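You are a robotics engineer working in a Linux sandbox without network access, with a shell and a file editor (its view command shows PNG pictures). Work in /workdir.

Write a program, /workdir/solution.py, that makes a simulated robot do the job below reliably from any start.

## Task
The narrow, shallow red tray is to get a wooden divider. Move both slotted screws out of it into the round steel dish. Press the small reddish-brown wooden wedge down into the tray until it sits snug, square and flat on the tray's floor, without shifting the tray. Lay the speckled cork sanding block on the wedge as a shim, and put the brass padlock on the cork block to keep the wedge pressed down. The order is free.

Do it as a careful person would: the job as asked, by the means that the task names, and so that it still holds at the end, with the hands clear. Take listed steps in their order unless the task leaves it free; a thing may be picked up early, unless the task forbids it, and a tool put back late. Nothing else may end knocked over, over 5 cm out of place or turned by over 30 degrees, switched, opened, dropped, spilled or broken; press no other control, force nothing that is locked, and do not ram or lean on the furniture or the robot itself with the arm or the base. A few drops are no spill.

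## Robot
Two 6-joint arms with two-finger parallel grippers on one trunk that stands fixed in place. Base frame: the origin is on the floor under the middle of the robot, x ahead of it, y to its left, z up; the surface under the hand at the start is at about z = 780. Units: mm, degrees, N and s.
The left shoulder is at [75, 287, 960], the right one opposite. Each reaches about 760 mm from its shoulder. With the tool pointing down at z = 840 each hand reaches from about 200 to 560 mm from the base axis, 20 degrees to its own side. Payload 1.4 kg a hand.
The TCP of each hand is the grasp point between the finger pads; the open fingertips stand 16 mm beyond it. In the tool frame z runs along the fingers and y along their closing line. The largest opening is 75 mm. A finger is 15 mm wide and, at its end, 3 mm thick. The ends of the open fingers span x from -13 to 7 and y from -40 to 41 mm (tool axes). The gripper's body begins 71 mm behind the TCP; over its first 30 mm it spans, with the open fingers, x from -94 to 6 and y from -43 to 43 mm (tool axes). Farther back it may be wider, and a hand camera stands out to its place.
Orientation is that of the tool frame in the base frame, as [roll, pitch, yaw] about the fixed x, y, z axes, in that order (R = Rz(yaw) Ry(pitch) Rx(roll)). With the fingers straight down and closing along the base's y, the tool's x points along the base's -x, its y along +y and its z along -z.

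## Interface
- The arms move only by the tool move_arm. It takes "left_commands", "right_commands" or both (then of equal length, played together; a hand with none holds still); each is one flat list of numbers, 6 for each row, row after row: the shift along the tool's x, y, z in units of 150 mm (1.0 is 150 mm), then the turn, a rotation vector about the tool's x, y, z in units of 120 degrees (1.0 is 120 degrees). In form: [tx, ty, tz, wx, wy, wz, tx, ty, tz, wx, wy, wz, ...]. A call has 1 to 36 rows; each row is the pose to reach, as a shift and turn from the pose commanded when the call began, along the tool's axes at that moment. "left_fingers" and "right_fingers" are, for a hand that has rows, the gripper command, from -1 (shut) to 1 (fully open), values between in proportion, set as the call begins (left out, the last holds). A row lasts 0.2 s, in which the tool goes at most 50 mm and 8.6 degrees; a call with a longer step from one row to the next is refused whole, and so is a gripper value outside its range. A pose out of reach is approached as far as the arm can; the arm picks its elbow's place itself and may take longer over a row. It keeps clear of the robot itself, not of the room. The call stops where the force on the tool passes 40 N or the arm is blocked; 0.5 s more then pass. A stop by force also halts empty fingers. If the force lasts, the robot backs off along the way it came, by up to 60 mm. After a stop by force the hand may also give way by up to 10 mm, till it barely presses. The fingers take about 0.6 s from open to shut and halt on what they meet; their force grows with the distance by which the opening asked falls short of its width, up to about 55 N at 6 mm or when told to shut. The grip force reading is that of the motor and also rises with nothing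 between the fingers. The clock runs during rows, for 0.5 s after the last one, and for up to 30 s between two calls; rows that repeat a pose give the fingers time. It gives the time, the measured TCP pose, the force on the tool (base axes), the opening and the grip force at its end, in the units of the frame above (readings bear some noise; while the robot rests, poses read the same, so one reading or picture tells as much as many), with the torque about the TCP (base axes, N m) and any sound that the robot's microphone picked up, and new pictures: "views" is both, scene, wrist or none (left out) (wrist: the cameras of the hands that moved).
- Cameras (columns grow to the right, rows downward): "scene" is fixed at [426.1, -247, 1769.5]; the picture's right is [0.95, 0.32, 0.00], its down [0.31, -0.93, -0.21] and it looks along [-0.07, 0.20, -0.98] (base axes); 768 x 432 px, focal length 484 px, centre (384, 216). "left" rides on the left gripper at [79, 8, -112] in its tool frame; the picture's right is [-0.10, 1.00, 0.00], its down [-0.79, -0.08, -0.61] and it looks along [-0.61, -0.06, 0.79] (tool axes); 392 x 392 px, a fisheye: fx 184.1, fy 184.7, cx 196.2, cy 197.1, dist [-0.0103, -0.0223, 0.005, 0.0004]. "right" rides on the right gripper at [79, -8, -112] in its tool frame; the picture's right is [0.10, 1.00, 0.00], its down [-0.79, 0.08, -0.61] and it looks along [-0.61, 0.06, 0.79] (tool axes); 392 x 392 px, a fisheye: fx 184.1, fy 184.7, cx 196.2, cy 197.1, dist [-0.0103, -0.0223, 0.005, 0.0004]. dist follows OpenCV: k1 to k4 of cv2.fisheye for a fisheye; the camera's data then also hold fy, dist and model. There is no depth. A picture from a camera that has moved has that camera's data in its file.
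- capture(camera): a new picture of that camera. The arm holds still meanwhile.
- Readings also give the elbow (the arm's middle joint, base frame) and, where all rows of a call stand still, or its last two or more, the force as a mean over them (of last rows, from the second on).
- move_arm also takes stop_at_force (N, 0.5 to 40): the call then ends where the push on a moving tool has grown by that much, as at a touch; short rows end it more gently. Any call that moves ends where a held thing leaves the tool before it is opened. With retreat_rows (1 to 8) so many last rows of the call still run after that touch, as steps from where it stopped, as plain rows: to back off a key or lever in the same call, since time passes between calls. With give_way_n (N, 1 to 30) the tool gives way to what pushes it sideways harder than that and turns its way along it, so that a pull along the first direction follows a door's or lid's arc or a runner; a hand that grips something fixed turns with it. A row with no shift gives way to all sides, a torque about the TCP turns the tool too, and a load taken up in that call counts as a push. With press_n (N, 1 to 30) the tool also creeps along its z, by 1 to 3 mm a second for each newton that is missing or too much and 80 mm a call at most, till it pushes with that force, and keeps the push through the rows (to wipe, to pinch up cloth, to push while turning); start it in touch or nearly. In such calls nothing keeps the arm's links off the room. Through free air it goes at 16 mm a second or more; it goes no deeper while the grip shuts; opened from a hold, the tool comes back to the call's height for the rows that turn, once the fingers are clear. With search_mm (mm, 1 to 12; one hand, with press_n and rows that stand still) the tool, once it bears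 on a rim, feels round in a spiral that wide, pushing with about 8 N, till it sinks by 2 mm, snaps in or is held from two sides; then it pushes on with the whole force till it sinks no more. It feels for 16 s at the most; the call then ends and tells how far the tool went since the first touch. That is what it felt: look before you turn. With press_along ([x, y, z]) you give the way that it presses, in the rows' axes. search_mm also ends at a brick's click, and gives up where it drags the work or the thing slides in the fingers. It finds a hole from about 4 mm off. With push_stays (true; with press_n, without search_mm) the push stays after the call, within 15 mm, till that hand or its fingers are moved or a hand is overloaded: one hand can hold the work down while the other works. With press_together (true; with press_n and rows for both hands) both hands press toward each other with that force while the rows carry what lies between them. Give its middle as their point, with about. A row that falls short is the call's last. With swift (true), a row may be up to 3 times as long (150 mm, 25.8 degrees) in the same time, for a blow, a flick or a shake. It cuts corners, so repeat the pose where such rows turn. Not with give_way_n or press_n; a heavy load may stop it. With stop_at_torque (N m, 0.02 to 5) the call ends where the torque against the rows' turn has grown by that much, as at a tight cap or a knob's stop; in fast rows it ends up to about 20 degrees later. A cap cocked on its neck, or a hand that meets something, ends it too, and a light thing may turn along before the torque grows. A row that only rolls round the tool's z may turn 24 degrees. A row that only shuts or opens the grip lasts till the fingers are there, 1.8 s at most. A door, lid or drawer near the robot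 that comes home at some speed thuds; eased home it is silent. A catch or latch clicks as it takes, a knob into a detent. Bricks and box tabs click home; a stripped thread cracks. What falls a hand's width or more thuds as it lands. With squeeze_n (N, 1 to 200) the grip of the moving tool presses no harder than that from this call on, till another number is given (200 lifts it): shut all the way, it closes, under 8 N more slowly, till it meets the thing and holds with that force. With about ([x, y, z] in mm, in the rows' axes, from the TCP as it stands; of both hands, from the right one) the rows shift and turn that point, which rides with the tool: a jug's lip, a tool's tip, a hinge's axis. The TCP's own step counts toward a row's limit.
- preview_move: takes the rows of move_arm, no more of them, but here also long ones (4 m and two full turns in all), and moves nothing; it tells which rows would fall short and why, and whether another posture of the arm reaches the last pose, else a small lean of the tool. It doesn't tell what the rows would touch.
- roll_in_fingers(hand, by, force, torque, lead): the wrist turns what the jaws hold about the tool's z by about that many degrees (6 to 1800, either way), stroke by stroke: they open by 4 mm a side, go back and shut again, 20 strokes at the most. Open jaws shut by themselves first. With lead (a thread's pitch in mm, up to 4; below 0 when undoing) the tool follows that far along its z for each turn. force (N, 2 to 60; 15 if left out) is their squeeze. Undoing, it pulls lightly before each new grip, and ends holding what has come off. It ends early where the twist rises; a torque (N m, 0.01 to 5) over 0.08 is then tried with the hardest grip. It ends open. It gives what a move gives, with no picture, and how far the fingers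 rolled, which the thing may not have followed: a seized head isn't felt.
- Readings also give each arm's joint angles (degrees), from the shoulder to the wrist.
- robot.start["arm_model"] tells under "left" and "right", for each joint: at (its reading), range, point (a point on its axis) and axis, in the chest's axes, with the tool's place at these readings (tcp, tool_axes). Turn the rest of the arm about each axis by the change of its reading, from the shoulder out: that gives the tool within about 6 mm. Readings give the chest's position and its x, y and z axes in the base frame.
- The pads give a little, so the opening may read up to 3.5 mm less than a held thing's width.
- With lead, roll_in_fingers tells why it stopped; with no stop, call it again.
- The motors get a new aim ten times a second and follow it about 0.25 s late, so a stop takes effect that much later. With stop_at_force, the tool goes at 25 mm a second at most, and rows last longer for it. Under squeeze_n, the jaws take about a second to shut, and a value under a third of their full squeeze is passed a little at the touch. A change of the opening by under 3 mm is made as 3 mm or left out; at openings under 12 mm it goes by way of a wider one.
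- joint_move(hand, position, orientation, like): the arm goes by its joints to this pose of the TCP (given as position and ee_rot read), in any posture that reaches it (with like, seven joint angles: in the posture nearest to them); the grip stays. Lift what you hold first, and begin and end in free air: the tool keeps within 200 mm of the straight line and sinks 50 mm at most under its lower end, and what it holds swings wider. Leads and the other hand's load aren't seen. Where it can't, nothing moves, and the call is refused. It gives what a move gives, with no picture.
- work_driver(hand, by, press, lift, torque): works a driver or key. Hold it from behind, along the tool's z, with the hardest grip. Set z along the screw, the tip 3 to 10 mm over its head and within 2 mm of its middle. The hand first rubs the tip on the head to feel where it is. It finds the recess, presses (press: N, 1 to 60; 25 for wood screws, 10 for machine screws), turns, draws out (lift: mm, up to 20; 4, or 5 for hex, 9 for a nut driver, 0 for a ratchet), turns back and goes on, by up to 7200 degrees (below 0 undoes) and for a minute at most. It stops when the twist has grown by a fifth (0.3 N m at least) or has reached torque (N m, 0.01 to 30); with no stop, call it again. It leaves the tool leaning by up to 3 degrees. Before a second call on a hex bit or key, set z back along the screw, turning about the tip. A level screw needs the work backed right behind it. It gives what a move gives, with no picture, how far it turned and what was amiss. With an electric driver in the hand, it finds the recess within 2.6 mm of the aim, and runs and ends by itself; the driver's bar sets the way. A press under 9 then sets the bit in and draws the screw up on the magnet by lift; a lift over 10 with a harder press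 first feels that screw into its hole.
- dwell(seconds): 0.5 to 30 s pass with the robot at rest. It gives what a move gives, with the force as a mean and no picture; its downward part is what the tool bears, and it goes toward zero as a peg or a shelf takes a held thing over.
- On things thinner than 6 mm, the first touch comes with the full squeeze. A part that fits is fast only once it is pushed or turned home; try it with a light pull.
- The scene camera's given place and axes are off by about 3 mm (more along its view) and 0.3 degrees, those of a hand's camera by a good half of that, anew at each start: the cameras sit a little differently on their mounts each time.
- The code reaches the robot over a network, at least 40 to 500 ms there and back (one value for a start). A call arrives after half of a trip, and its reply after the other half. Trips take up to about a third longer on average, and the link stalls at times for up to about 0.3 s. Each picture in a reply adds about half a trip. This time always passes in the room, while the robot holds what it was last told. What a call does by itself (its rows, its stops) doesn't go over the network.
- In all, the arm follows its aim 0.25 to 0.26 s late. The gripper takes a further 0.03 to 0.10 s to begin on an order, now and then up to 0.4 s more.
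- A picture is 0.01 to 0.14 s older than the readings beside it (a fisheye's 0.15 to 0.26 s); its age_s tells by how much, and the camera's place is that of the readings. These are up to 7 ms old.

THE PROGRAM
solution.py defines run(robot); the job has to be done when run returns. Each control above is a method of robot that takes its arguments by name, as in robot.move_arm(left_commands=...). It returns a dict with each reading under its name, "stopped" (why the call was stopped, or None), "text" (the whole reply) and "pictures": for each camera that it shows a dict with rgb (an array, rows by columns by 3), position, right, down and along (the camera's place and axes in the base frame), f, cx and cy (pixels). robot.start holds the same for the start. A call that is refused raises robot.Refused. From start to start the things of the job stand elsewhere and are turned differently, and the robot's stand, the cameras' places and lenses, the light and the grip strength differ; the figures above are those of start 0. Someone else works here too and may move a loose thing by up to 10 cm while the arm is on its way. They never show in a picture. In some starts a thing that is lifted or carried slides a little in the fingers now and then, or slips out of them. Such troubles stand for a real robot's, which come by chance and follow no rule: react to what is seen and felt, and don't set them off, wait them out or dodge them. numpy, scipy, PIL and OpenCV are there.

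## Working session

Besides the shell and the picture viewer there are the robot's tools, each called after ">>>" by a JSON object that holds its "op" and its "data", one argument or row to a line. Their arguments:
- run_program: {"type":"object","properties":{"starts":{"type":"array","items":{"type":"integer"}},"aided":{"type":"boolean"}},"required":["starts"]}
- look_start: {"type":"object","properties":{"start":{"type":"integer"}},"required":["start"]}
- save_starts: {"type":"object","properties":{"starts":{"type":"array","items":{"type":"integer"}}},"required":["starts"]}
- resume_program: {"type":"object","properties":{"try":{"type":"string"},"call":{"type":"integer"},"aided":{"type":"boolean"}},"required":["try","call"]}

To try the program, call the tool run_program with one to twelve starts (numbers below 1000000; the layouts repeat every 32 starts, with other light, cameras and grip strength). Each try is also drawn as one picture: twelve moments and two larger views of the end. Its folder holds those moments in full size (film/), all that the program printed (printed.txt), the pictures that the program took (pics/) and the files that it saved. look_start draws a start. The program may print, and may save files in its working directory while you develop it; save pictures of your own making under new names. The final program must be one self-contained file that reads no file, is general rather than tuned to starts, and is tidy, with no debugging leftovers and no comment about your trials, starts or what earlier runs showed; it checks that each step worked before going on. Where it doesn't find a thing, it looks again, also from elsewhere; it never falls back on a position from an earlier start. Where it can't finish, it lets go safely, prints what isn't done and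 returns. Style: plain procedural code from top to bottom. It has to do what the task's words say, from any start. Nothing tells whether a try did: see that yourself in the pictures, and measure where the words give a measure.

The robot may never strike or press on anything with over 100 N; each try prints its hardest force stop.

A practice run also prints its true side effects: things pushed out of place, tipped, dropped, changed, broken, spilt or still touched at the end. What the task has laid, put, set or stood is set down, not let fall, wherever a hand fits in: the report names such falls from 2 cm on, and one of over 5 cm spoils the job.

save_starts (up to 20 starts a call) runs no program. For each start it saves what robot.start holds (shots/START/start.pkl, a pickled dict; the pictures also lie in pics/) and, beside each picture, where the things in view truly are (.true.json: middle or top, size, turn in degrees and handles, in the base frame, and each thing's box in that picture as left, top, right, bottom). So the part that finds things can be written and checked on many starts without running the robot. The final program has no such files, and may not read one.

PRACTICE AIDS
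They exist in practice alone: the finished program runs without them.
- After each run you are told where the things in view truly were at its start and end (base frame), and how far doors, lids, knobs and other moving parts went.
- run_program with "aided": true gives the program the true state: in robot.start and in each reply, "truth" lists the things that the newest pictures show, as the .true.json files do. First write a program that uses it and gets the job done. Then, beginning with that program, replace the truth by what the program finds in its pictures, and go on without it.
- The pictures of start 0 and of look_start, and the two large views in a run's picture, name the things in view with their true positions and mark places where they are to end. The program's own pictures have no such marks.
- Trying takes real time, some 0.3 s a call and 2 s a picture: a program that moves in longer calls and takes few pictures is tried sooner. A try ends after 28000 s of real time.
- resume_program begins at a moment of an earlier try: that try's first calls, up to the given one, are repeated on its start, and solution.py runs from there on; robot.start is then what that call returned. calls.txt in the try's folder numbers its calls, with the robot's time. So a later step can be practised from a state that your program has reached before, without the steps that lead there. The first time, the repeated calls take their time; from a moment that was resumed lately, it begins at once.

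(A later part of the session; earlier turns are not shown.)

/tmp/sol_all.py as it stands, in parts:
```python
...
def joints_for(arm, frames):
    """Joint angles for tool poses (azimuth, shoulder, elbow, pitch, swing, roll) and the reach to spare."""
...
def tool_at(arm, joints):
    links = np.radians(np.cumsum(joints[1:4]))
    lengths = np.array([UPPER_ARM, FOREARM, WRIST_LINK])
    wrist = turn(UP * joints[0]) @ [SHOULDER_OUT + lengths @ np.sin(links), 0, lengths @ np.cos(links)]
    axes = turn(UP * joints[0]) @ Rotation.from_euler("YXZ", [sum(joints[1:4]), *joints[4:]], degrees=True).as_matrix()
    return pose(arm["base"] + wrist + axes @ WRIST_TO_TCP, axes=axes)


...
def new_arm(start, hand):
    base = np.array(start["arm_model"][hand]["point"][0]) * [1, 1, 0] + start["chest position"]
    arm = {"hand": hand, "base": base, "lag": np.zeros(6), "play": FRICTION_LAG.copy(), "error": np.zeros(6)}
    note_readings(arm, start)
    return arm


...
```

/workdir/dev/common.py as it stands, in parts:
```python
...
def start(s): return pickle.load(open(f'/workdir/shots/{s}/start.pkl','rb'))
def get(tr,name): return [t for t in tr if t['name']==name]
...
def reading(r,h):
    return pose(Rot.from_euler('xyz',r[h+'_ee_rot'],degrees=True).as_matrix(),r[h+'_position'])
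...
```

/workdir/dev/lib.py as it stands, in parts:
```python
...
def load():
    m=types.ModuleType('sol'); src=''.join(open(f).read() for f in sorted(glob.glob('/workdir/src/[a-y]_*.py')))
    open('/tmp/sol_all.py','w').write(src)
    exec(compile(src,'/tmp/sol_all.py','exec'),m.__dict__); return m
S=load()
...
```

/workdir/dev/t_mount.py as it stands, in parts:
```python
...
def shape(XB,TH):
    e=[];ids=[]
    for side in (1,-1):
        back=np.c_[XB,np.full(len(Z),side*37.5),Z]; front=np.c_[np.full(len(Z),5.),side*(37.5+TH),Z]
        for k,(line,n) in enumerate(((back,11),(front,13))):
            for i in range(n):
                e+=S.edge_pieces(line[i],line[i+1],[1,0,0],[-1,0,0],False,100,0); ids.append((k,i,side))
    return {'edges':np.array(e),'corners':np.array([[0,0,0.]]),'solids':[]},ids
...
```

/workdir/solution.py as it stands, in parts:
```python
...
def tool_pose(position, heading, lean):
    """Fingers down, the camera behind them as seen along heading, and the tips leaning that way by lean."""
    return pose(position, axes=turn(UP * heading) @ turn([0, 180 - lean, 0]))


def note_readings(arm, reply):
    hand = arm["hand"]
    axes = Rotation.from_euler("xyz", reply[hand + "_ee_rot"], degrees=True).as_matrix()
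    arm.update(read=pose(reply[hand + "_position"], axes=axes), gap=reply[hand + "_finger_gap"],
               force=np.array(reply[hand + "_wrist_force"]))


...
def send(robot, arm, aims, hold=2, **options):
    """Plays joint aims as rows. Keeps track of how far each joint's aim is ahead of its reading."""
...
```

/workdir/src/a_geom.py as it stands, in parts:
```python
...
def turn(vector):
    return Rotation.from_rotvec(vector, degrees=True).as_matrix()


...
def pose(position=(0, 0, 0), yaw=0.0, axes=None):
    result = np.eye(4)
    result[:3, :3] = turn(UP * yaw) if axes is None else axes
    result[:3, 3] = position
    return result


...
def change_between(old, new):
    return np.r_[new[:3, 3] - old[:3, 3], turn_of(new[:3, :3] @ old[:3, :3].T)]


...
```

```bash
cd /workdir/dev; cat > t_model.py <<'E'
from lib import *
OUT=pickle.load(open('err.pkl','rb'))
def jac(a,q):
    T=S.tool_at(a,q); return np.array([S.change_between(T,S.tool_at(a,q+0.01*d))/0.01 for d in np.eye(6)]).T
def feats(a,q,T,side):
    J=jac(a,q); R=T[:3,:3]
    F={'q':J,'tool':np.vstack([R,np.zeros((3,3))]),'toolrot':np.vstack([np.zeros((3,3)),R]),'back':J*side}
    r=np.hypot(*(T[:2,3]-a['base'][:2]))
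    l=np.radians(np.cumsum(q[1:4])); 
    t4=0.35*np.sin(l[2]); t3=t4+np.sin(l[1]); t2=t3+1.4*np.sin(l[0])
    F['sag']=np.c_[J[:,1]*t2/2,J[:,2]*t3,J[:,3]*t4*3]
    P=T[:3,3]-a['base']; F['base']=np.vstack([np.eye(3),np.zeros((3,3))]); F['baserot']=np.array([np.r_[np.radians(np.cross(e,P)),e] for e in np.eye(3)]).T
    return F
for use in [dict(q=2),dict(q=2,tool=1.5),dict(q=2,tool=1.5,back=.2),dict(q=2,tool=1.5,back=.2,sag=1),dict(q=2,tool=3,back=.2,toolrot=2),dict(q=2,tool=3,back=.2,toolrot=2,sag=1),dict(q=2,tool=3,back=.2,toolrot=2,sag=1,base=3,baserot=.5)]:
    allr=[];X=[]
    for s in [1,3,12,20,24,30]:
        st=start(s)
        for h in ('right','left'):
            a=S.new_arm(st,h); qp=S.joints_for(a,a['read'])[0][0]; side=np.zeros(6); A=[];b=[];W=[]
            for ss,hh,tag,q,T,ch,C,lag in OUT:
                if (ss,hh)!=(s,h): continue
                side=np.clip(side+(q-qp)/0.15,-1,1); qp=q
                if ch is None: continue
                F=feats(a,q,T,side); A.append(np.hstack([F[k] for k in use])); b.append(ch); W.append(np.linalg.inv(C+np.diag([.6,.6,.6,.2,.2,.2])**2))
            sd=np.concatenate([np.full(F[k].shape[1],v) for k,v in use.items()])
            H=np.diag(sd**-2.)+sum(x.T@w@x for x,w in zip(A,W)); x=np.linalg.solve(H,sum(x.T@w@y for x,w,y in zip(A,W,b)))
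            X.append(x)
            allr+=[y-m@x for m,y,w in zip(A,b,W) if np.linalg.inv(w)[0,0]<1.5]
    print(use,'rms',np.std(allr,0))
    if 'toolrot' in use or len(use)==3: print(np.round(X,1) if len(use)==5 else '',np.mean(X,0),np.std(X,0),sep='\n')
E
python t_model.py
```

```text
{'q': 2} rms [1.94 2.55 1.31 0.56 0.72 0.35]
{'q': 2, 'tool': 1.5} rms [1.36 1.83 1.03 0.55 0.59 0.32]
{'q': 2, 'tool': 1.5, 'back': 0.2} rms [1.22 1.41 1.   0.53 0.57 0.3 ]

[-0.15  0.82 -0.79  0.73  0.11 -0.2   1.05 -0.61 -3.65 -0.16  0.01 -0.02 -0.06  0.04 -0.04]
[0.55 1.63 3.53 3.97 1.32 1.11 2.11 1.98 5.12 0.05 0.11 0.06 0.11 0.1  0.08]
{'q': 2, 'tool': 1.5, 'back': 0.2, 'sag': 1} rms [1.09 1.28 1.   0.5  0.57 0.3 ]
{'q': 2, 'tool': 3, 'back': 0.2, 'toolrot': 2} rms [0.91 1.21 1.03 0.58 0.48 0.27]

[-0.23  0.78 -0.4   0.28  0.05 -0.19  0.5  -0.27 -4.86 -0.16 -0.01 -0.02 -0.07  0.02 -0.04  0.03  0.09 -0.1 ]
[0.73 1.33 2.91 3.18 1.58 0.62 2.18 2.28 5.22 0.03 0.05 0.05 0.07 0.15 0.09 0.98 0.93 0.94]
{'q': 2, 'tool': 3, 'back': 0.2, 'toolrot': 2, 'sag': 1} rms [0.88 1.06 0.96 0.52 0.46 0.27]
[[ -0.7   2.2  -2.6   3.9  -0.4  -0.2   1.9  -0.   -1.   -0.1  -0.    0.   -0.    0.1  -0.1  -0.5   0.3  -0.2   0.1  -1.3   0. ]
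 [  0.4   0.1   2.3  -2.    3.5   0.2   3.    4.4  -2.2  -0.1   0.1  -0.    0.   -0.    0.2  -2.5  -1.4  -1.3  -1.3  -0.7   1.5]
 [  0.1   4.1  -1.7   2.    1.9  -0.8   0.4   0.3  -7.6  -0.2  -0.    0.   -0.    0.1  -0.1   0.2   0.8  -0.9  -1.5  -0.7  -0.2]
 [  0.1  -0.4   4.1  -5.5   1.   -0.2  -1.8  -1.6 -16.8  -0.1  -0.   -0.1  -0.   -0.2  -0.   -0.3  -0.7   0.4  -0.1   0.7  -1.6]
 [ -1.6   3.1  -4.1   6.4  -1.5  -1.2   6.1   0.5   0.8  -0.2  -0.   -0.   -0.1   0.3  -0.    1.1   2.   -1.4   0.5  -1.6  -2.4]
 [ -1.4   0.1   4.6  -4.6  -2.5  -0.4  -1.9  -3.2 -14.5  -0.2  -0.   -0.1  -0.1  -0.2  -0.1   0.2  -1.7   0.7  -0.7  -1.4   1.3]
 [ -0.5   1.4   0.1   0.3  -0.1  -0.6   0.5   1.7  -5.9  -0.2  -0.1  -0.1  -0.1  -0.   -0.1   0.9  -0.3  -1.2  -0.5  -0.6   0.2]
 [ -0.7   1.6  -0.2   0.8  -2.3   0.6  -2.5   0.2  -2.7  -0.2  -0.1  -0.1  -0.1   0.    0.   -0.4  -0.6   0.5  -0.8  -0.5   2.1]
 [ -0.    0.    0.8  -0.1   0.6   1.   -0.3   0.9  -4.2  -0.1  -0.1  -0.    0.   -0.   -0.1  -0.2   0.1   0.6   0.5  -0.8   0.3]
 [  0.4   1.   -1.6   1.5   1.    0.3  -2.    1.2  -6.7  -0.1  -0.1  -0.   -0.   -0.1  -0.   -1.1  -0.4  -0.1   0.4   0.5  -0.8]
 [ -0.    1.2   0.2   1.1   1.   -0.5   1.8  -0.3  -2.7  -0.2  -0.1  -0.1  -0.1   0.2  -0.    0.3   0.5  -0.4  -0.1  -1.3  -1.1]
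 [  1.1   1.6  -1.2   1.3  -0.5   0.    4.   -5.5  -6.6  -0.1  -0.    0.   -0.    0.1  -0.    1.3   1.1   1.9   0.6  -1.5   0.7]]
[-0.23  1.36  0.07  0.44  0.14 -0.16  0.78 -0.12 -5.85 -0.16 -0.02 -0.04 -0.06  0.01 -0.04 -0.09 -0.03 -0.12 -0.24 -0.76 -0.  ]
[0.73 1.28 2.5  3.16 1.66 0.59 2.55 2.37 5.03 0.03 0.05 0.04 0.05 0.14 0.08 1.   0.99 0.96 0.71 0.71 1.28]
{'q': 2, 'tool': 3, 'back': 0.2, 'toolrot': 2, 'sag': 1, 'base': 3, 'baserot': 0.5} rms [0.56 0.61 0.65 0.39 0.36 0.25]

[-0.08  0.83 -0.37  0.76  0.29 -0.06  0.78  0.23 -3.86 -0.15 -0.04 -0.01 -0.03 -0.02 -0.02 -0.07 -0.02 -0.14  0.12 -0.2  -0.05  0.64  0.6  -0.38  0.16 -0.44 -0.01]
[0.5  0.54 1.   2.49 1.4  0.6  1.54 0.78 3.95 0.02 0.03 0.02 0.03 0.07 0.06 0.39 0.37 0.5  0.37 0.55 0.75 7.56 1.98 1.59 0.37 0.42 0.03]
```

```bash
cd /workdir/dev; cat > t_model2.py <<'E'
from lib import *
from scipy.optimize import minimize
OUT=pickle.load(open('err.pkl','rb'))
def jac(a,q):
    T=S.tool_at(a,q); return np.array([S.change_between(T,S.tool_at(a,q+0.01*d))/0.01 for d in np.eye(6)]).T
Z=np.zeros((3,3));I=np.eye(3)
def feats(a,q,T,side):
    J=jac(a,q); R=T[:3,:3]
    F={'q1':J[:,:1],'q23':J[:,1:3],'q4':J[:,3:4],'q5':J[:,4:5],'q6':J[:,5:],'toolxy':np.vstack([R,Z])[:,:2],'toolz':np.vstack([R,Z])[:,2:],'toolrot':np.vstack([Z,R]),'back':(J*side)[:,1:]}
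    l=np.radians(np.cumsum(q[1:4])); 
    t4=0.35*np.sin(l[2]); t3=t4+np.sin(l[1]); t2=t3+1.4*np.sin(l[0])
    F['sag']=np.c_[J[:,1]*t2/2,J[:,2]*t3,J[:,3]*t4*3]
    P=T[:3,3]-a['base']; F['basex']=np.vstack([I,Z])[:,:1];F['baseyz']=np.vstack([I,Z])[:,1:]; F['baserot']=np.array([np.r_[np.radians(np.cross(e,P)),e] for e in I]).T
    Rz=S.turn(S.UP*q[0]); F['links']=np.vstack([Rz@np.array([np.sin(l),0*l,np.cos(l)]),Z])
    F['azxy']=np.vstack([Rz,Z])[:,:2]; F['azrot']=np.vstack([Z,Rz])
    return F,J[:,0]*side[0]*-0.16
D=[]
for s in [1,3,12,20,24,30]:
    st=start(s)
    for h in ('right','left'):
        a=S.new_arm(st,h); qp=S.joints_for(a,a['read'])[0][0]; side=np.zeros(6); L=[]; ql=qp
        for ss,hh,tag,q,T,ch,C,lag in OUT:
            if (ss,hh)!=(s,h): continue
            side=np.clip(side+(q-qp)/0.16,-1,1); qp=q
            if ch is None: continue
            F,b=feats(a,q,T,side); L.append((F,ch-b,C,np.linalg.norm((q-ql)*[1,1,.7,.5,.7,.5]),tag)); ql=q
        D.append((s,h,L))
keys=list(F)
def run(x,keys,show=False):
    p=np.exp(x); nll=0
    for s,h,L in D:
        sd=np.r_[np.concatenate([np.full(L[0][0][k].shape[1],v) for k,v in zip(keys,p)]),np.zeros(6)]
        P=np.diag(sd**2); m=np.zeros(len(sd))
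        for F,y,C,d,tag in L:
            P[-6:,-6:]+=np.diag(np.repeat(p[-4:-2],3)**2)*d/50
            A=np.hstack([F[k] for k in keys]+[np.eye(6)]); Sg=A@P@A.T+C*.5+np.diag(np.repeat(p[-2:],3)**2); r=y-A@m; Si=np.linalg.inv(Sg)
            nll+=.5*(r@Si@r+np.linalg.slogdet(Sg)[1]); K=P@A.T@Si; m=m+K@r; P=P-K@A@P
            if show and d>20: print(s,h,tag[:5],np.round(r,1),np.round(np.sqrt(np.diag(Sg)),1))
        if show: print('   m',np.round(m[:-6],1))
    return nll
for ks in (keys,['q1','q23','q4','q5','q6','toolxy','toolz','basex','baseyz'],['q1','q23','q4','q5','q6','toolxy','toolz','toolrot','basex','baseyz','baserot']):
    o=minimize(run,np.r_[np.zeros(len(ks)),0,-1,-1,-2],args=(ks,),method='L-BFGS-B',bounds=[(-4,3)]*(len(ks)+4),options=dict(maxiter=40))
    print(round(o.fun,1),dict(zip(ks+['walkp','walkr','np','nr'],np.exp(o.x).round(2).tolist())))
run(o.x,ks,True)
E
time python t_model2.py
```

```text
-54.1 {'q1': 0.02, 'q23': 0.34, 'q4': 2.49, 'q5': 1.16, 'q6': 0.88, 'toolxy': 1.0, 'toolz': 4.22, 'toolrot': 0.29, 'back': 0.04, 'sag': 0.43, 'basex': 9.47, 'baseyz': 0.17, 'baserot': 0.53, 'links': 0.02, 'azxy': 0.02, 'azrot': 0.3, 'walkp': 1.1, 'walkr': 0.35, 'np': 0.04, 'nr': 0.02}
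15.9 {'q1': 0.39, 'q23': 0.29, 'q4': 2.55, 'q5': 1.1, 'q6': 0.94, 'toolxy': 0.33, 'toolz': 4.7, 'basex': 9.21, 'baseyz': 0.02, 'walkp': 1.47, 'walkr': 0.43, 'np': 0.29, 'nr': 0.02}
-10.0 {'q1': 0.02, 'q23': 0.5, 'q4': 2.51, 'q5': 1.19, 'q6': 0.85, 'toolxy': 0.92, 'toolz': 4.59, 'toolrot': 0.3, 'basex': 9.42, 'baseyz': 0.04, 'baserot': 0.52, 'walkp': 1.02, 'walkr': 0.37, 'np': 0.32, 'nr': 0.02}
1 right park [-0.9  3.4  2.9  1.6  1.  -0.1] [13.8  7.6  7.1  1.9  2.4  1.2]
1 right wood  [ 1.9 -4.5 -2.6 -0.8  1.   0.1] [4.3 4.4 5.2 0.9 0.8 0.6]
1 right sandi [ 1.6  1.3  2.4  0.1  0.6 -0.2] [1.7 1.9 1.7 0.6 0.6 0.4]
1 right red s [-2.8 -1.5 -2.1  0.6  0.   0.1] [1.6 1.6 1.6 0.5 0.5 0.4]
   m [-0.   0.3 -0.4  2.2 -0.8  0.2  0.7  0.  -3.7 -0.1 -0.1  0.   6.7 -0.  -0.  -0.4  0.  -0.4]
1 left park [ 0.   4.8  3.8  0.1 -3.6  1.6] [13.8  7.8  6.9  1.9  2.4  1.2]
1 left padlo [-7.3  1.5 -1.8  0.9  0.3  0.4] [4.3 4.2 5.  0.9 0.8 0.6]
1 left steel [-0.3  1.2 -2.3 -0.2  0.9 -0.9] [1.8 1.6 1.9 0.4 0.4 0.4]
   m [  0.   -0.1  -0.4  -1.7   1.8  -1.5   0.6   0.3  -1.7   0.1  -0.2  -0.2 -10.    0.   -0.    0.5  -0.2   0.6]
3 right park [-4.5  4.   2.2 -0.5  2.9  1.3] [13.6  7.2  6.7  1.9  2.4  1.1]
3 right wood  [ 4.9 -1.4  3.2 -1.4  0.2  0.1] [3.3 3.3 3.4 0.7 0.7 0.5]
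3 right sandi [ 0.1  3.7 -2.4 -0.7 -1.2  0.2] [1.7 2.  1.6 0.7 0.6 0.4]
3 right red s [ 0.2 -1.  -1.1  0.7  0.6 -0. ] [1.7 1.6 1.7 0.5 0.5 0.4]
   m [ 0.   0.4 -0.3  2.7  1.7 -0.9  0.8 -0.2 -4.2 -0.3  0.1 -0.1  8.8  0.  -0.  -0.2  0.1  0.4]
3 left park [ 3.   4.9  6.3  0.5 -3.1 -0.7] [13.9  7.5  6.9  1.9  2.4  1.2]
3 left padlo [-6.   4.  -8.6  0.7  0.6  0.5] [5.2 4.5 5.3 1.  1.  0.6]
3 left steel [-0.3  0.1  1.9  0.8 -0.7  0.1] [1.9 1.9 1.5 0.6 0.6 0.4]
3 left red s [ 0.1  2.9 -3.  -0.9  0.2  0.5] [1.6 1.4 1.5 0.5 0.5 0.4]
   m [  0.    0.4   0.2  -2.5   1.   -0.1  -0.9   0.9  -6.4   0.3   0.3  -0.1 -10.3   0.    0.    1.3  -0.6   0.2]
12 right park [-1.1 14.2 -5.   2.8  3.4  0.6] [13.8  7.2  6.5  1.9  2.4  1.2]
12 right wood  [  9.1 -10.1   3.3  -2.1   0.5   0.4] [4.2 4.1 4.4 0.8 0.8 0.5]
12 right sandi [-1.7 -0.1 -0.3  2.4 -2.2  0.3] [2.2 2.2 1.7 0.9 1.  0.5]
12 right red s [-6.2 -4.5 -4.3  0.2 -0.5 -0.5] [1.7 1.7 1.6 0.6 0.6 0.5]
   m [-0.   0.5 -0.5  5.8 -0.6 -0.6  1.4  0.1  0.3  0.   0.6 -0.1 19.8  0.  -0.  -0.5 -0.4 -0.2]
12 left park [ 0.7 10.2  3.2  2.8 -2.8 -1.7] [13.8  7.5  7.   1.9  2.4  1.2]
12 left padlo [-7.   0.1  3.4  0.6 -0.1 -0. ] [4.7 4.3 5.1 0.9 0.9 0.6]
12 left steel [ 1.9 -2.1 -1.7  0.7  0.4 -0.4] [2.1 1.7 1.6 0.5 1.  0.4]
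12 left red s [-3.2  2.1 -2.1 -0.6 -0.5  1.3] [1.9 1.7 1.7 0.6 0.6 0.5]
   m [ -0.    0.   -0.2  -2.9  -1.2   0.6   0.1   1.   -6.3   0.2  -0.1  -0.  -13.1   0.   -0.    0.3  -0.2  -0.8]
20 right park [-1.8  1.7  0.6  0.1  0.   1.1] [13.8  7.4  6.8  1.9  2.4  1.2]
20 right wood  [ 0.3 -2.4  1.7 -2.5 -0.3 -0.5] [4.3 4.1 4.5 0.9 0.8 0.5]
20 right sandi [ 3.3 -1.6 -1.   2.4  0.6  1.6] [2.4 2.4 1.6 1.1 1.2 0.5]
20 right red s [ 1.3  0.2 -1.1  0.3 -0.5 -0.5] [1.8 1.5 1.7 0.5 0.6 0.4]
   m [ 0.   0.4  0.2  0.7  0.2 -0.6 -0.1  0.3 -1.6  0.2  0.3 -0.1  1.2 -0.   0.  -0.2 -0.8  0.2]
20 left park [-5.1  7.4  0.2  0.5  1.7 -1.4] [13.9  7.6  7.   1.9  2.4  1.2]
20 left padlo [ 1.8 -1.2 -1.6  2.1 -1.6  0.1] [5.2 4.4 5.  1.  1.  0.6]
20 left steel [ 1.  -1.5  1.9 -0.4  0.6 -0. ] [2.2 2.1 2.2 0.7 0.8 0.5]
20 left red s [ 0.1 -0.1 -0.2 -0.2  0.  -0.3] [1.9 1.8 1.5 0.6 0.7 0.5]
   m [-0.   0.6 -0.1  1.1 -2.2  0.7 -0.2  0.2  0.6  0.1 -0.1  0.1  1.  -0.  -0.   0.3 -0.9 -0.7]
24 right park [-3.3 -2.2  1.6  0.3 -0.1 -1.7] [13.6  7.3  6.8  1.9  2.4  1.2]
24 right wood  [-1.1  1.7  1.5 -0.6  0.7  0.2] [3.6 3.8 4.  0.7 0.7 0.5]
24 right sandi [ 2.4  1.1 -3.4  0.5  0.3  0.2] [2.  2.1 1.8 0.7 0.7 0.5]
24 right red s [-1.1  1.2  0.8 -0.2  0.3 -0.2] [1.5 1.4 1.2 0.5 0.5 0.4]
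   m [-0.   0.6 -0.1 -0.6  0.1  1.1 -0.2  0.6 -4.7 -0.   0.2  0.1 -3.  -0.   0.   0.  -0.1 -0.2]
24 left park [ 1.2  1.4  4.3 -1.   0.5  0.1] [13.9  7.4  6.9  1.9  2.4  1.2]
24 left padlo [-3.9  1.9 -4.3  1.3  0.4 -0.2] [4.9 4.4 5.4 1.  0.9 0.6]
24 left steel [ 0.5 -0.8 -0.3 -0.3 -0.5  0.4] [1.6 1.6 1.9 0.4 0.5 0.4]
24 left red s [-2.3  1.1 -3.  -1.  -0.9  0.4] [1.4 1.3 1.6 0.5 0.4 0.4]
   m [ 0.   0.5 -0.2  1.   0.5 -0.1  0.2  0.5 -6.  -0.3 -0.1 -0.1  3.9  0.  -0.   0.4 -0.1  0. ]
30 right park [-4.1  3.1 -0.9  0.3  1.   0.6] [13.7  7.4  6.9  1.9  2.4  1.2]
30 right wood  [ 5.5 -3.4  0.5 -1.3 -0.6  0.2] [4.4 4.1 4.7 0.9 0.8 0.5]
30 right sandi [-0.2  2.6 -1.7  0.2  0.4  0.1] [1.9 2.4 1.9 0.9 0.8 0.4]
30 right red s [-1.  -0.4 -1.2  0.1 -0.1 -0.2] [1.6 1.5 1.5 0.5 0.6 0.4]
   m [ 0.   0.2  0.   1.8  0.7 -0.6  0.8 -0.2  0.5  0.1 -0.1 -0.1  5.1  0.  -0.  -0.1 -0.6  0.1]
30 left park [ 1.1 -2.9  3.8 -1.1  0.8 -1.2] [13.8  7.6  6.9  1.9  2.4  1.2]
30 left padlo [ 5.6  5.4  0.8  1.   0.9 -0.2] [5.3 4.2 5.1 1.  1.  0.6]
30 left steel [-2.3  0.4 -2.7 -0.5 -0.  -0.2] [1.7 2.1 1.9 0.5 0.5 0.4]
   m [ 0.   0.4 -0.1  1.8  0.5  0.6  0.8  0.5 -6.1  0.1 -0.1  0.   7.8  0.  -0.   0.3 -0.2  0. ]
real	0m16.988s
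user	0m28.350s
sys	0m0.075s
```

```bash
cd /workdir/dev; cat > t_cmd.py <<'E'
from lib import *
for s in [1,12,30]:
    st,L=pickle.load(open(f'../runs/005_start{s}/log.pkl','rb'))
    for h in ['right']:
        a=S.new_arm(st,h); Tp=a['read']; Cp=Tp.copy(); B=Tp.copy(); qp=S.joints_for(a,Tp)[0][0]
        for e in L:
            if e.get('hand')!=h: continue
            r=e['r']; T=reading(r,h); q=S.joints_for(a,T)[0][0]
            C=S.tool_at(a,q+e['lag']); loc=np.linalg.inv(Cp)@C
            Rm=Tp[:3,:3]; B=S.pose(B[:3,3]+Rm@loc[:3,3],axes=Rm@loc[:3,:3]@Rm.T@B[:3,:3])
            print(f"{s} {e['tag'][:5]:5s} dq",np.round(q-qp,1),'A',np.round(e['lag'],1),'B',np.round(S.joints_for(a,B)[0][0]-q,1),np.round(np.array(r[h+'_wrist_force'])))
            Tp,Cp,qp=T,C,q
E
python t_cmd.py
```

```text
1 park  dq [-62.7 -19.2  19.5  -8.7  -4.9 -62.3] A [-0.3 -0.4  0.4 -0.3 -0.4 -0.2] B [-0.3 -0.4  0.4 -0.3 -0.4 -0.2] [ 3. -1.  2.]
1 wood  dq [ 62.5  49.  -38.6 -15.8   4.9  31. ] A [-0.2  1.  -1.   0.1  0.3  0.1] B [-0.2  0.7 -0.  -0.7 -0.   0.1] [-4. -3. -0.]
1 wood  dq [-0.2  1.5  4.4 -5.4 -0.1  0.1] A [-0.5  0.8  0.3 -0.4 -0.3 -0.6] B [-0.5  0.7  1.2 -1.1 -0.6 -0.5] [0. 1. 2.]
1 wood  dq [-0.   1.4  3.  -4.3 -0.1 -0. ] A [-0.4  0.8 -0.  -0.2 -0.2 -0.5] B [-0.4  0.8  0.6 -0.8 -0.4 -0.5] [-0.  0.  2.]
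1 up    dq [-0.  -2.6 -8.8 10.8  0.3 -0. ] A [-0.4 -1.2  0.4 -0.2  0.2 -0.5] B [-0.4 -1.6  1.6 -1.1 -0.1 -0.4] [ 1.  1. -0.]
1 sandi dq [-17.2  -5.5   8.    6.1  12.9  65.1] A [-0.3 -1.1  0.8 -0.5  0.3  0.1] B [ 0.1 -0.8  0.8 -0.   1.4  0.5] [ 3.  1. -1.]
1 sandi dq [-0.   1.9  4.2 -6.6  0.2 -0.1] A [-0.3  0.4  1.  -0.5  0.1 -0.3] B [ 0.1  0.6  1.2 -0.1  1.2  0. ] [-1. -0.  1.]
1 sandi dq [-0.1  1.5  3.  -4.  -0.4 -0. ] A [-0.2  0.4  0.7 -0.6 -0.1 -0.3] B [ 0.3  0.7  0.7 -0.2  1.   0. ] [-1.  0.  1.]
1 up    dq [ 0.  -3.5 -7.2 10.   0.2 -0. ] A [-0.2 -0.9 -0.4  0.2  0.3 -0.3] B [ 0.2 -0.8 -0.1  0.5  1.4  0.1] [ 0.  1. -1.]
1 red s dq [ 10.5  24.2 -35.1 -20.4 -11.9 -62.2] A [ 0.2  0.2  1.1 -0.9 -0.4 -0.4] B [ 0.2 -1.8  6.1 -4.3 -0.5 -0.1] [-7. -4. -1.]
1 red s dq [-0.2  0.5  8.6 -7.7 -0.2 -0.1] A [-0.2  0.1 -0.4  0.3 -0.2 -0.3] B [-0.1 -1.3  3.5 -2.5 -0.3 -0. ] [5. 2. 1.]
1 red s dq [ 0.2  0.6  1.8 -3.   0.2 -0.3] A [ 0.1  0.5  0.9 -0.8  0.2 -0. ] B [ 0.2 -0.6  4.3 -3.4  0.   0.2] [-1. -1.  2.]
1 fine  dq [ 0.2 -0.1  0.8 -1.5  1.1  0.5] A [ 0.4 -0.9  0.2  0.2  0.6  0.3] B [ 0.4 -2.1  3.8 -2.6  0.4  0.6] [ 6.  2. -1.]
1 fine  dq [-0.4  0.9 -2.5  2.5 -0.4 -0.1] A [-0.2  1.1 -1.4  1.  -0.1 -0.3] B [-0.2 -0.3  2.6 -1.9 -0.2  0. ] [-9. -3.  0.]
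1 fine  dq [-0.2 -1.   3.1 -1.5 -1.1  0.2] A [-0.1 -1.6  0.5 -0.2 -0.2  0.4] B [-0.1 -2.8  4.2 -3.  -0.3  0.6] [ 7.  3. -2.]
1 fine  dq [ 0.6  1.  -4.7  2.8  0.4 -0.7] A [ 0.3  0.6  0.6  0.1  0.3 -0.6] B [ 0.3 -1.   4.8 -3.   0.  -0.3] [-8. -4.  1.]
1 fine  dq [ 0.1 -1.   4.7 -2.8  0.2  0.2] A [ 0.2 -1.3  0.1 -0.5  0.4  0.3] B [ 0.2 -2.7  4.1 -3.5  0.2  0.5] [ 8.  3. -1.]
1 fine  dq [-0.5 -0.3  0.9 -1.5 -1.3 -0.6] A [-0.2 -1.4  0.5 -0.6 -0.3 -0.2] B [-0.2 -2.7  4.3 -3.5 -0.5  0.1] [-0.  1. -2.]
1 up    dq [  0.3  -0.8 -11.8  12.1   1.    0.5] A [0.2 0.4 0.2 0.3 0.2 0.5] B [ 0.2 -1.4  4.8 -2.9  0.   0.8] [-5. -2. -1.]
1 park  dq [-55.5 -67.6  66.5  30.1  -6.2 -33.4] A [-0.1 -0.5  0.   0.5 -0.1 -0.2] B [-1.3 -0.6  2.8 -2.1 -0.8 -1.1] [ 0.  1. -1.]
12 park  dq [-57.3 -10.8  18.2 -14.5  -4.9 -57.3] A [-0.3 -0.7  0.9 -0.9 -0.4 -0.2] B [-0.3 -0.7  0.9 -0.9 -0.4 -0.2] [ 3. -1.  2.]
12 wood  dq [ 60.1  42.1 -27.1 -20.6   4.7  30.9] A [ 0.3  0.8 -0.7 -0.2  0.4  0.2] B [ 0.3  0.4  0.5 -1.1  0.   0.4] [-4. -4. -1.]
12 wood  dq [ 0.1  1.9  4.3 -5.8  0.1 -0.2] A [ 0.2  0.7  0.4 -0.3  0.3 -0.1] B [ 0.3  0.3  1.5 -1.2 -0.   0. ] [ 0. -0.  1.]
12 wood  dq [ 0.   1.6  2.7 -4.3  0.   0. ] A [ 0.2  0.7  0.1 -0.1  0.3  0.5] B [ 0.3  0.5  1.  -0.9 -0.   0.6] [0. 0. 2.]
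12 up    dq [-0.3 -3.9 -7.4 10.6  0.1  0.3] A [ 0.  -0.7 -0.3  0.   0.2  0.2] B [ 0.1 -1.2  1.1 -1.  -0.2  0.3] [ 1.  1. -1.]
12 sandi dq [-28.3 -10.3  15.    3.8  12.8  64.8] A [-0.1 -0.8  0.3  0.   0.4  0.5] B [ 0.4 -1.   0.7  0.   1.7  0.9] [ 2.  1. -1.]
12 sandi dq [ 0.3  2.6  3.6 -6.3  0.1  0.2] A [ 0.1  0.5  0.7 -0.5  0.4  0.2] B [ 0.7  0.3  1.3 -0.6  1.6  0.7] [-0.  0.  2.]
12 sandi dq [-0.2  1.7  2.5 -4.1 -0.1 -0.2] A [-0.2  0.8  0.6 -0.8  0.4 -0.2] B [ 0.5  0.6  1.1 -0.9  1.7  0.3] [-0.  1.  2.]
12 up    dq [ 0.3 -4.5 -6.5 10.   0.2  0.4] A [ 0.  -0.6 -0.6  0.4  0.2 -0. ] B [ 0.6 -1.   0.1  0.4  1.5  0.4] [-1. -0. -3.]
12 red s dq [ 26.8  33.6 -52.7   2.5 -14.6 -67.9] A [ 0.2  0.3  0.3  0.  -0.1 -0.2] B [ 0.1 -2.6  6.4 -4.1 -0.7  0.1] [-8. -4. -1.]
12 red s dq [-0.3  0.3  7.4 -6.6  0.2  0.3] A [-0.1 -1.8  1.  -0.9  0.2  0.1] B [-0.1 -4.1  5.8 -4.4 -0.3  0.3] [ 8.  4. -0.]
12 red s dq [ 0.3  0.6  3.6 -4.5 -0.4 -0.2] A [ 0.2 -1.6  0.9 -0.8  0.  -0.3] B [ 0.1 -3.9  5.7 -4.3 -0.5 -0. ] [ 9.  5. -1.]
12 fine  dq [ 0.  -0.7  1.6 -1.7  0.7  0.8] A [ 0.2 -1.2  0.4 -0.5  0.5  0.2] B [ 0.1 -3.4  5.2 -4.   0.   0.4] [ 7.  4. -1.]
12 fine  dq [-0.3 -0.7 -1.3  1.1 -0.7  0.1] A [-0.  -0.5 -0.3  0.  -0.1  0.3] B [-0.  -2.8  4.5 -3.5 -0.6  0.6] [-2. -2. -1.]
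12 fine  dq [-0.   0.6  0.9 -1.2 -0.1 -1.5] A [-0.3  0.5  1.1 -0.9 -0.4 -0.3] B [-0.4 -1.7  5.8 -4.3 -0.9 -0. ] [-0.  0.  2.]
12 fine  dq [-0.1 -0.4  1.1 -0.2 -0.3 -0.4] A [-0.2 -1.6  1.3 -0.8 -0.4 -0.1] B [-0.3 -3.9  6.  -4.2 -1.   0.1] [ 7.  3. -1.]
12 fine  dq [ 0.4  0.9 -3.4  1.9  0.9  0.3] A [ 0.4  0.9 -0.   0.4  0.4  0.2] B [ 0.4 -1.7  5.3 -3.4 -0.1  0.5] [-8. -4.  1.]
12 fine  dq [0.4 0.  0.7 1.2 0.4 1.2] A [ 0.2 -1.   0.1 -0.1  0.3  0.4] B [ 0.2 -3.6  5.5 -3.9 -0.3  0.6] [ 0. -0. -1.]
12 up    dq [ -0.4  -2.3 -11.3  10.4  -0.5  -0.5] A [-0.2  0.2  0.9 -0.5 -0.2 -0.3] B [-0.3 -2.9  7.2 -4.7 -0.8 -0.1] [-5. -1. -1.]
12 park  dq [-58.4 -63.3  66.5  13.5  -3.2 -28.4] A [-0.5 -0.6  0.5  0.  -0.6 -0.2] B [-2.  -1.9  2.8 -1.2 -2.  -1.3] [ 2. -1.  2.]
30 park  dq [-59.3 -12.7  12.   -7.5  -5.  -58.8] A [ 0.1 -0.5  0.3 -0.2 -0.4 -0.2] B [ 0.1 -0.5  0.3 -0.2 -0.4 -0.2] [ 2. -1.  1.]
30 wood  dq [ 70.2  34.7 -16.2 -23.7   4.9  31.3] A [-0.2  0.4  0.2 -1.   0.3 -0.2] B [-0.5  0.5  0.5 -1.4 -0.2 -0.4] [-2. -2. -0.]
30 wood  dq [-0.6  2.1  4.6 -6.6 -0.  -0.5] A [-0.1  0.5  0.6 -0.5  0.3 -0.3] B [-0.4  0.5  0.9 -0.9 -0.1 -0.5] [-1.  0.  2.]
30 wood  dq [ 0.3  2.   2.6 -4.7  0.2 -0.1] A [ 0.1  0.4  0.3 -0.1  0.1 -0.2] B [-0.2  0.5  0.5 -0.5 -0.3 -0.4] [ 0. -0.  2.]
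30 up    dq [-0.4 -4.5 -7.3 11.1 -0.4  0.1] A [-0.  -1.   0.3 -0.2 -0.1  0.3] B [-0.3 -1.2  0.8 -0.7 -0.5  0.1] [-0.  1. -2.]
30 sandi dq [-28.2   0.8  -1.4   9.1  13.2  65.3] A [-0.3  0.2 -0.6  0.4  0.3  0.1] B [ 0.1  0.3 -0.7  0.4  1.7  0.4] [-1.  1. -1.]
30 sandi dq [-0.1  1.6  4.8 -6.3  0.2 -0.2] A [-0.2  0.6 -0.1 -0.1  0.2 -0.3] B [ 0.2  0.7 -0.2 -0.1  1.6 -0. ] [0. 0. 2.]
30 sandi dq [-0.2  1.9  2.3 -4.4 -0.4 -0.2] A [-0.1  0.5  0.1 -0.  -0.  -0.1] B [ 0.4  0.6 -0.1 -0.   1.4  0.2] [2. 0. 3.]
30 up    dq [ 0.3 -4.4 -7.2 11.1  0.2  0.4] A [ 0.2 -0.7 -0.4 -0.   0.4  0.1] B [ 0.6 -0.7 -0.4 -0.1  1.8  0.4] [-1. -0. -2.]
30 red s dq [ 17.3  27.2 -42.6   5.9 -11.9 -61.1] A [ 0.2  0.6 -0.5  0.4 -0.2 -0.3] B [-0.3 -1.3  3.5 -2.7 -1.3 -0.5] [-7. -4. -2.]
30 red s dq [-0.2  0.4  7.5 -7.1  0.2 -0.1] A [-0.1  0.5 -0.5  0.2  0.2 -0.2] B [-0.5 -1.   2.6 -2.5 -1.  -0.4] [3. 2. 2.]
30 red s dq [ 0.3  1.   2.7 -3.9 -0.2  0.3] A [ 0.1  0.4  0.3 -0.1 -0.2  0.1] B [-0.3 -0.9  3.1 -2.7 -1.3  0. ] [1. 0. 1.]
30 fine  dq [ 0.2 -0.1 -2.1  1.1  0.4 -1.1] A [ 0.1 -0.9  0.4 -0.5  0.4 -0.3] B [-0.3 -2.4  3.4 -3.2 -0.7 -0.4] [-1. -1. -2.]
30 fine  dq [-0.8 -0.7  2.6 -1.2 -1.3 -0.2] A [-0.3 -1.   0.2 -0.2 -0.3 -0.2] B [-0.7 -2.4  3.1 -2.8 -1.4 -0.3] [ 9.  6. -0.]
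30 fine  dq [ 0.8  0.6 -1.2  1.3  1.3  0.6] A [ 0.3  0.7 -0.4  0.1  0.5  0.3] B [-0.1 -0.9  2.8 -2.6 -0.6  0.2] [-6. -4. -0.]
30 fine  dq [-0.7 -0.3  0.4 -0.5 -0.8 -0.3] A [-0.1 -1.   0.2 -0.4 -0.1 -0.2] B [-0.5 -2.6  3.3 -3.1 -1.2 -0.3] [ 2.  1. -1.]
30 fine  dq [ 0.5 -1.2  2.4 -2.1  0.1  0.3] A [ 0.4 -1.1  0.6 -0.5  0.3  0.5] B [-0.  -2.6  3.6 -3.2 -0.8  0.3] [ 5.  1. -1.]
30 fine  dq [-0.5  0.7 -2.7  2.2 -0.7  0.2] A [-0.4  0.9 -0.   0.3 -0.3  0.4] B [-0.8 -0.7  3.2 -2.4 -1.3  0.3] [-8. -2. -1.]
30 up    dq [ 0.4 -1.  -8.8  9.6  0.7  0.2] A [ 0.3 -0.6 -1.2  1.1  0.7  0.3] B [-0.1 -3.2  3.8 -2.5 -0.4  0.3] [-1. -1. -2.]
30 park  dq [-58.  -61.3  60.    8.9  -5.3 -34.6] A [-0.5 -0.2 -0.1  0.6 -0.7 -0.6] B [-1.5 -0.1 -1.   1.  -1.9 -1.4] [ 2. -0.  2.]
```

```bash
cd /workdir; cat > dev/build.sh <<'E'
#!/bin/bash
# usage: build.sh tailfile  -> solution.py = src parts + tail
cd /workdir; cat src/[a-y]_*.py $@ > solution.py; python -m py_compile solution.py && wc -l solution.py
E
chmod +x dev/build.sh; cat > dev/x_fric.py <<'E'

import pickle
def run(robot):
    st=robot.start; LOG=[]; rng=np.random.default_rng(2)
    for h,sy in (('left',1),('right',-1)):
        a=new_arm(st,h); G=tool_pose([300,330*sy,990],0,10)
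        r=robot.joint_move(hand=h,position=[float(x) for x in G[:3,3]],orientation=[float(x) for x in Rotation.from_matrix(G[:3,:3]).as_euler('xyz',degrees=True)])
        note_readings(a,r); cmd=joints_for(a,G)[0][0]; a['lag']=cmd-joints_for(a,a['read'])[0][0]
        LOG.append(dict(hand=h,tag='jm',cmd=cmd,r=r))
        if h=='left': print(r['text'][:300])
        def to(q,tag,hold=2):
            r=send(robot,a,[q],hold=hold,views='none'); LOG.append(dict(hand=h,tag=tag,cmd=q.copy(),r=r))
        for rad,lean in ((280,0),(380,5),(470,10),(540,25),(600,38)):
            az=-sy*rng.uniform(10,25); q0=joints_for(a,tool_pose(a['base']*[1,1,0]+[rad*np.cos(np.radians(az)),rad*np.sin(np.radians(az)),900],az+rng.uniform(-40,40),lean))[0][0]
            q0[2]=max(q0[2],25)
            to(q0,'go')
            for k,sg in enumerate(([1,1,1,1,1,1],[-1,-1,-1,-1,-1,-1],[1,1,-1,1,-1,1],[-1,-1,1,-1,1,-1])):
                to(q0+np.array(sg)*2.0,'big')
                if k==1:
                    r=robot.dwell(seconds=2); note_readings(a,r); LOG.append(dict(hand=h,tag='dwell',cmd=LOG[-1]['cmd'],r=r)); a['lag']=LOG[-1]['cmd']-joints_for(a,a['read'])[0][0]
            if rad in (380,600):
                q=LOG[-1]['cmd'].copy()
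                for k in range(9):
                    q=q-np.array(sg)*np.array([.12,.4,.3,.2,.2,.2]); to(q,'small',hold=1)
        to(joints_for(a,tool_pose([260,440*sy,990],0,10))[0][0],'go')
    for e in LOG: e['r'].pop('truth',None)
    pickle.dump((dict((k,v) for k,v in st.items() if k!='pictures'),LOG),open('log.pkl','wb'))
E
dev/build.sh dev/x_fric.py
```

```text
607 solution.py
```

>>> {"op": "run_program", "data": {
  "starts": [1,12,20,30]
}}

```text
start 1: the program ran to its end; ended at 147 s after 100 calls; force stops 0; side effects: none; picture: runs/006_start1/film.png
truly, at the start (base frame, mm): steel dish middle [624.0, 72.0, 790.0], turned -156.0 degrees; wood offcut middle [467.0, -75.0, 789.0], turned 134.0 degrees; screw tray top [628.0, -70.0, 784.0], turned 170.0 degrees; sanding block middle [487.0, -209.0, 795.0], turned 101.0 degrees; padlock middle [433.0, 111.0, 787.0], turned -7.0 degrees; red screw tray middle [628.0, -70.0, 786.0], turned 170.0 degrees; stay nut middle [605.0, 63.0, 788.0], turned -156.0 degrees; stay nut middle [626.0, 93.0, 788.0], turned -106.0 degrees; stay nut middle [641.0, 60.0, 788.0], turned -131.0 degrees; middle bench drawer middle [540.0, 60.0, 650.0], slid to 0.0 (shut 0.0, open 328.0)
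truly, at the end (base frame, mm): steel dish middle [624.0, 72.0, 790.0], turned -156.0 degrees; wood offcut middle [467.0, -75.0, 789.0], turned 134.0 degrees; screw tray top [628.0, -70.0, 784.0], turned 170.0 degrees; sanding block middle [487.0, -209.0, 795.0], turned 101.0 degrees; padlock middle [433.0, 111.0, 787.0], turned -7.0 degrees; right bench drawer middle [540.0, -434.0, 650.0], slid to 0.0 (shut 0.0, open 328.0)
truly, parts that move: middle bench drawer slides from 0 (shut) to 328 (open) mm: 0 at the start, 0 to 0 on the way, 0 at the end; near latch rod of the blue locker door slides from 0 (shut) to 16 (open) mm: 0 at the start, 0 to 0 on the way, 0 at the end; left bench drawer slides from 0 (shut) to 328 (open) mm: 0 at the start, 0 to 0 on the way, 0 at the end; right bench drawer slides from 0 (shut) to 328 (open) mm: 0 at the start, 0 to 0 on the way, 0 at the end
t: 1.3
left_position: [302.6, 331.0, 990.7]
left_ee_rot: [179.3, 10.2, -179.7]
left_wrist_force: [5.1, -0.5, 1.8]
left_wrist_torque: [0.07, -0.05, 0.09]
left_finger_gap: 75.0
left_gripper_force: 0.1
left_joint angles: [-6.5, -5.9, 0.0, 106.8, 68.8, 89.6, -6.1]
left_elbow: [53.1, 299.0, 1222.9]
right

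start 12: the program ran to its end; ended at 153 s after 100 calls; force stops 0; side effects: none; picture: runs/006_start12/film.png
truly, at the start (base frame, mm): slotted screw middle [551.0, -42.0, 791.0], turned -75.0 degrees; steel dish middle [519.0, 175.0, 790.0], turned 105.0 degrees; slotted screw middle [562.0, -85.0, 791.0], turned -75.0 degrees; wood offcut middle [450.0, -101.0, 789.0], turned -165.0 degrees; screw tray top [556.0, -61.0, 784.0], turned -75.0 degrees; sanding block middle [444.0, -307.0, 795.0], turned -174.0 degrees; padlock middle [396.0, 45.0, 787.0], turned -82.0 degrees; stay nut middle [504.0, 160.0, 788.0], turned 130.0 degrees; stay nut middle [514.0, 195.0, 788.0], turned 105.0 degrees; stay nut middle [539.0, 169.0, 788.0], turned 155.0 degrees; red screw tray middle [556.0, -61.0, 786.0], turned -75.0 degrees; middle bench drawer middle [490.0, 10.0, 650.0], slid to 0.0 (shut 0.0, open 328.0)
truly, at the end (base frame, mm): slotted screw middle [551.0, -42.0, 791.0], turned -75.0 degrees; steel dish middle [519.0, 175.0, 790.0], turned 105.0 degrees; slotted screw middle [562.0, -85.0, 791.0], turned -75.0 degrees; wood offcut middle [450.0, -101.0, 789.0], turned -165.0 degrees; screw tray top [556.0, -61.0, 784.0], turned -75.0 degrees; sanding block middle [444.0, -307.0, 795.0], turned -174.0 degrees; padlock middle [396.0, 45.0, 787.0], turned -82.0 degrees; right bench drawer middle [490.0, -484.0, 650.0], slid to 0.0 (shut 0.0, open 328.0); stay nut middle [514.0, 195.0, 788.0], turned 105.0 degrees; left bench drawer middle [491.0, 503.0, 650.0], slid to 0.0 (shut 0.0, open 328.0); stay nut middle [504.0, 160.0, 788.0], turned 130.0 degrees; stay nut middle [539.0, 169.0, 788.0], turned 155.0 degrees
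truly, parts that move: middle bench drawer slides from 0 (shut) to 328 (open) mm: 0 at the start, 0 to 0 on the way, 0 at the end; left bench drawer slides from 0 (shut) to 328 (open) mm: 0 at the start, 0 to 0 on the way, 0 at the end; near latch rod of the blue locker door slides from 0 (shut) to 16 (open) mm: 0 at the start, 0 to 0 on the way, 0 at the end; right bench drawer slides from 0 (shut) to 328 (open) mm: 0 at the start, 0 to 0 on the way, 0 at the end
t: 1.4
left_position: [302.7, 331.0, 990.2]
left_ee_rot: [179.7, 10.0, -179.9]
left_wrist_force: [1.6, -1.6, 0.9]
left_wrist_torque: [0.07, -0.07, 0.07]
left_finger_gap: 75.1
left_gripper_force: 0.1
left_joint angles: [-6.7, -5.7, 0.0, 106.8, 68.9, 89.2, -6.5]
left_elbow: [54.0, 299.0, 1223.2]
right

start 20: the program ran to its end; ended at 158 s after 100 calls; force stops 0; side effects: none; picture: runs/006_start20/film.png
truly, at the start (base frame, mm): steel dish middle [493.0, 273.0, 790.0], turned -2.0 degrees; wood offcut middle [397.0, -104.0, 789.0], turned -88.0 degrees; screw tray top [447.0, 19.0, 784.0], turned -102.0 degrees; sanding block middle [449.0, -234.0, 795.0], turned -52.0 degrees; padlock middle [339.0, 0.0, 787.0], turned -74.0 degrees; red screw tray middle [447.0, 19.0, 786.0], turned -102.0 degrees; stay nut middle [482.0, 255.0, 788.0], turned 48.0 degrees; stay nut middle [483.0, 291.0, 788.0], turned 23.0 degrees; stay nut middle [514.0, 272.0, 788.0], turned -2.0 degrees; middle bench drawer middle [440.0, 110.0, 650.0], slid to 0.0 (shut 0.0, open 328.0); hardwood block middle [640.0, -335.0, 805.0], turned -177.0 degrees; right bench drawer middle [440.0, -384.0, 650.0], slid to 0.0 (shut 0.0, open 328.0); near latch rod of the blue locker door middle [662.0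, 312.0, 793.0], slid to 0.0 (shut 0.0, open 16.0)
truly, at the end (base frame, mm): steel dish middle [493.0, 273.0, 790.0], turned -2.0 degrees; wood offcut middle [397.0, -104.0, 789.0], turned -88.0 degrees; screw tray top [447.0, 19.0, 784.0], turned -102.0 degrees; sanding block middle [449.0, -234.0, 795.0], turned -52.0 degrees; padlock middle [339.0, 0.0, 787.0], turned -74.0 degrees; stay nut middle [483.0, 291.0, 788.0], turned 23.0 degrees; stay nut middle [482.0, 255.0, 788.0], turned 48.0 degrees; stay nut middle [514.0, 272.0, 788.0], turned -2.0 degrees; right bench drawer middle [440.0, -384.0, 650.0], slid to 0.0 (shut 0.0, open 328.0); punch middle [660.0, -435.0, 791.0], turned -3.0 degrees; left bench drawer middle [441.0, 603.0, 650.0], slid to 0.0 (shut 0.0, open 328.0); hardwood block middle [640.0, -335.0, 805.0], turned -177.0 degrees
truly, parts that move: middle bench drawer slides from 0 (shut) to 328 (open) mm: 0 at the start, 0 to 0 on the way, 0 at the end; right bench drawer slides from 0 (shut) to 328 (open) mm: 0 at the start, 0 to 0 on the way, 0 at the end; near latch rod of the blue locker door slides from 0 (shut) to 16 (open) mm: 0 at the start, 0 to 0 on the way, 0 at the end; left bench drawer slides from 0 (shut) to 328 (open) mm: 0 at the start, 0 to 0 on the way, 0 at the end; plates drawer slides from 0 (shut) to 131 (open) mm: 0 at the start, 0 to 0 on the way, 0 at the end
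t: 1.3
left_position: [301.5, 330.4, 989.7]
left_ee_rot: [179.8, 9.7, -179.8]
left_wrist_force: [5.4, -0.8, 1.7]
left_wrist_torque: [0.04, -0.01, 0.02]
left_finger_gap: 75.0
left_gripper_force: 0.0
left_joint angles: [-6.6, -5.5, 0.0, 106.7, 69.2, 89.1, -6.3]
left_elbow: [55.1, 298.9, 1222.9]
right_

start 30: the program ran to its end; ended at 145 s after 100 calls; force stops 0; side effects: none; picture: runs/006_start30/film.png
truly, at the start (base frame, mm): steel dish middle [533.0, 77.0, 790.0], turned 96.0 degrees; wood offcut middle [384.0, -62.0, 789.0], turned -149.0 degrees; screw tray top [524.0, -83.0, 784.0], turned 9.0 degrees; sanding block middle [453.0, -244.0, 795.0], turned -23.0 degrees; padlock middle [331.0, 34.0, 787.0], turned 163.0 degrees; stay nut middle [516.0, 64.0, 788.0], turned 121.0 degrees; red screw tray middle [524.0, -83.0, 786.0], turned 9.0 degrees; stay nut middle [531.0, 98.0, 788.0], turned 96.0 degrees; stay nut middle [552.0, 69.0, 788.0], turned 146.0 degrees; middle bench drawer middle [440.0, 60.0, 650.0], slid to 0.0 (shut 0.0, open 328.0)
truly, at the end (base frame, mm): steel dish middle [533.0, 77.0, 790.0], turned 96.0 degrees; wood offcut middle [384.0, -62.0, 789.0], turned -149.0 degrees; screw tray top [524.0, -83.0, 784.0], turned 9.0 degrees; sanding block middle [453.0, -244.0, 795.0], turned -23.0 degrees; padlock middle [331.0, 34.0, 787.0], turned 163.0 degrees; right bench drawer middle [440.0, -434.0, 650.0], slid to 0.0 (shut 0.0, open 328.0); left bench drawer middle [441.0, 553.0, 650.0], slid to 0.0 (shut 0.0, open 328.0); punch middle [660.0, -485.0, 791.0], turned -3.0 degrees; hardwood block middle [640.0, -385.0, 805.0], turned -177.0 degrees
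truly, parts that move: middle bench drawer slides from 0 (shut) to 328 (open) mm: 0 at the start, 0 to 0 on the way, 0 at the end; near latch rod of the blue locker door slides from 0 (shut) to 16 (open) mm: 0 at the start, 0 to 0 on the way, 0 at the end; left bench drawer slides from 0 (shut) to 328 (open) mm: 0 at the start, 0 to 0 on the way, 0 at the end; plates drawer slides from 0 (shut) to 131 (open) mm: 0 at the start, 0 to 0 on the way, 0 at the end; nuts drawer slides from 0 (shut) to 131 (open) mm: 0 at the start, 0 to 0 on the way, 0 at the end; right bench drawer slides from 0 (shut) to 328 (open) mm: 0 at the start, 0 to 0 on the way, 0 at the end
t: 1.4
left_position: [300.7, 330.0, 989.9]
left_ee_rot: [179.7, 9.6, 179.7]
left_wrist_force: [5.3, -0.8, 3.5]
left_wrist_torque: [0.05, 0.08, 0.03]
left_finger_gap: 75.0
left_gripper_force: 0.1
left_joint angles: [-6.4, -5.8, 0.0, 106.9, 69.3, 89.2, -6.6]
left_elbow: [54.0, 299.0, 1222.9]
right_po
```

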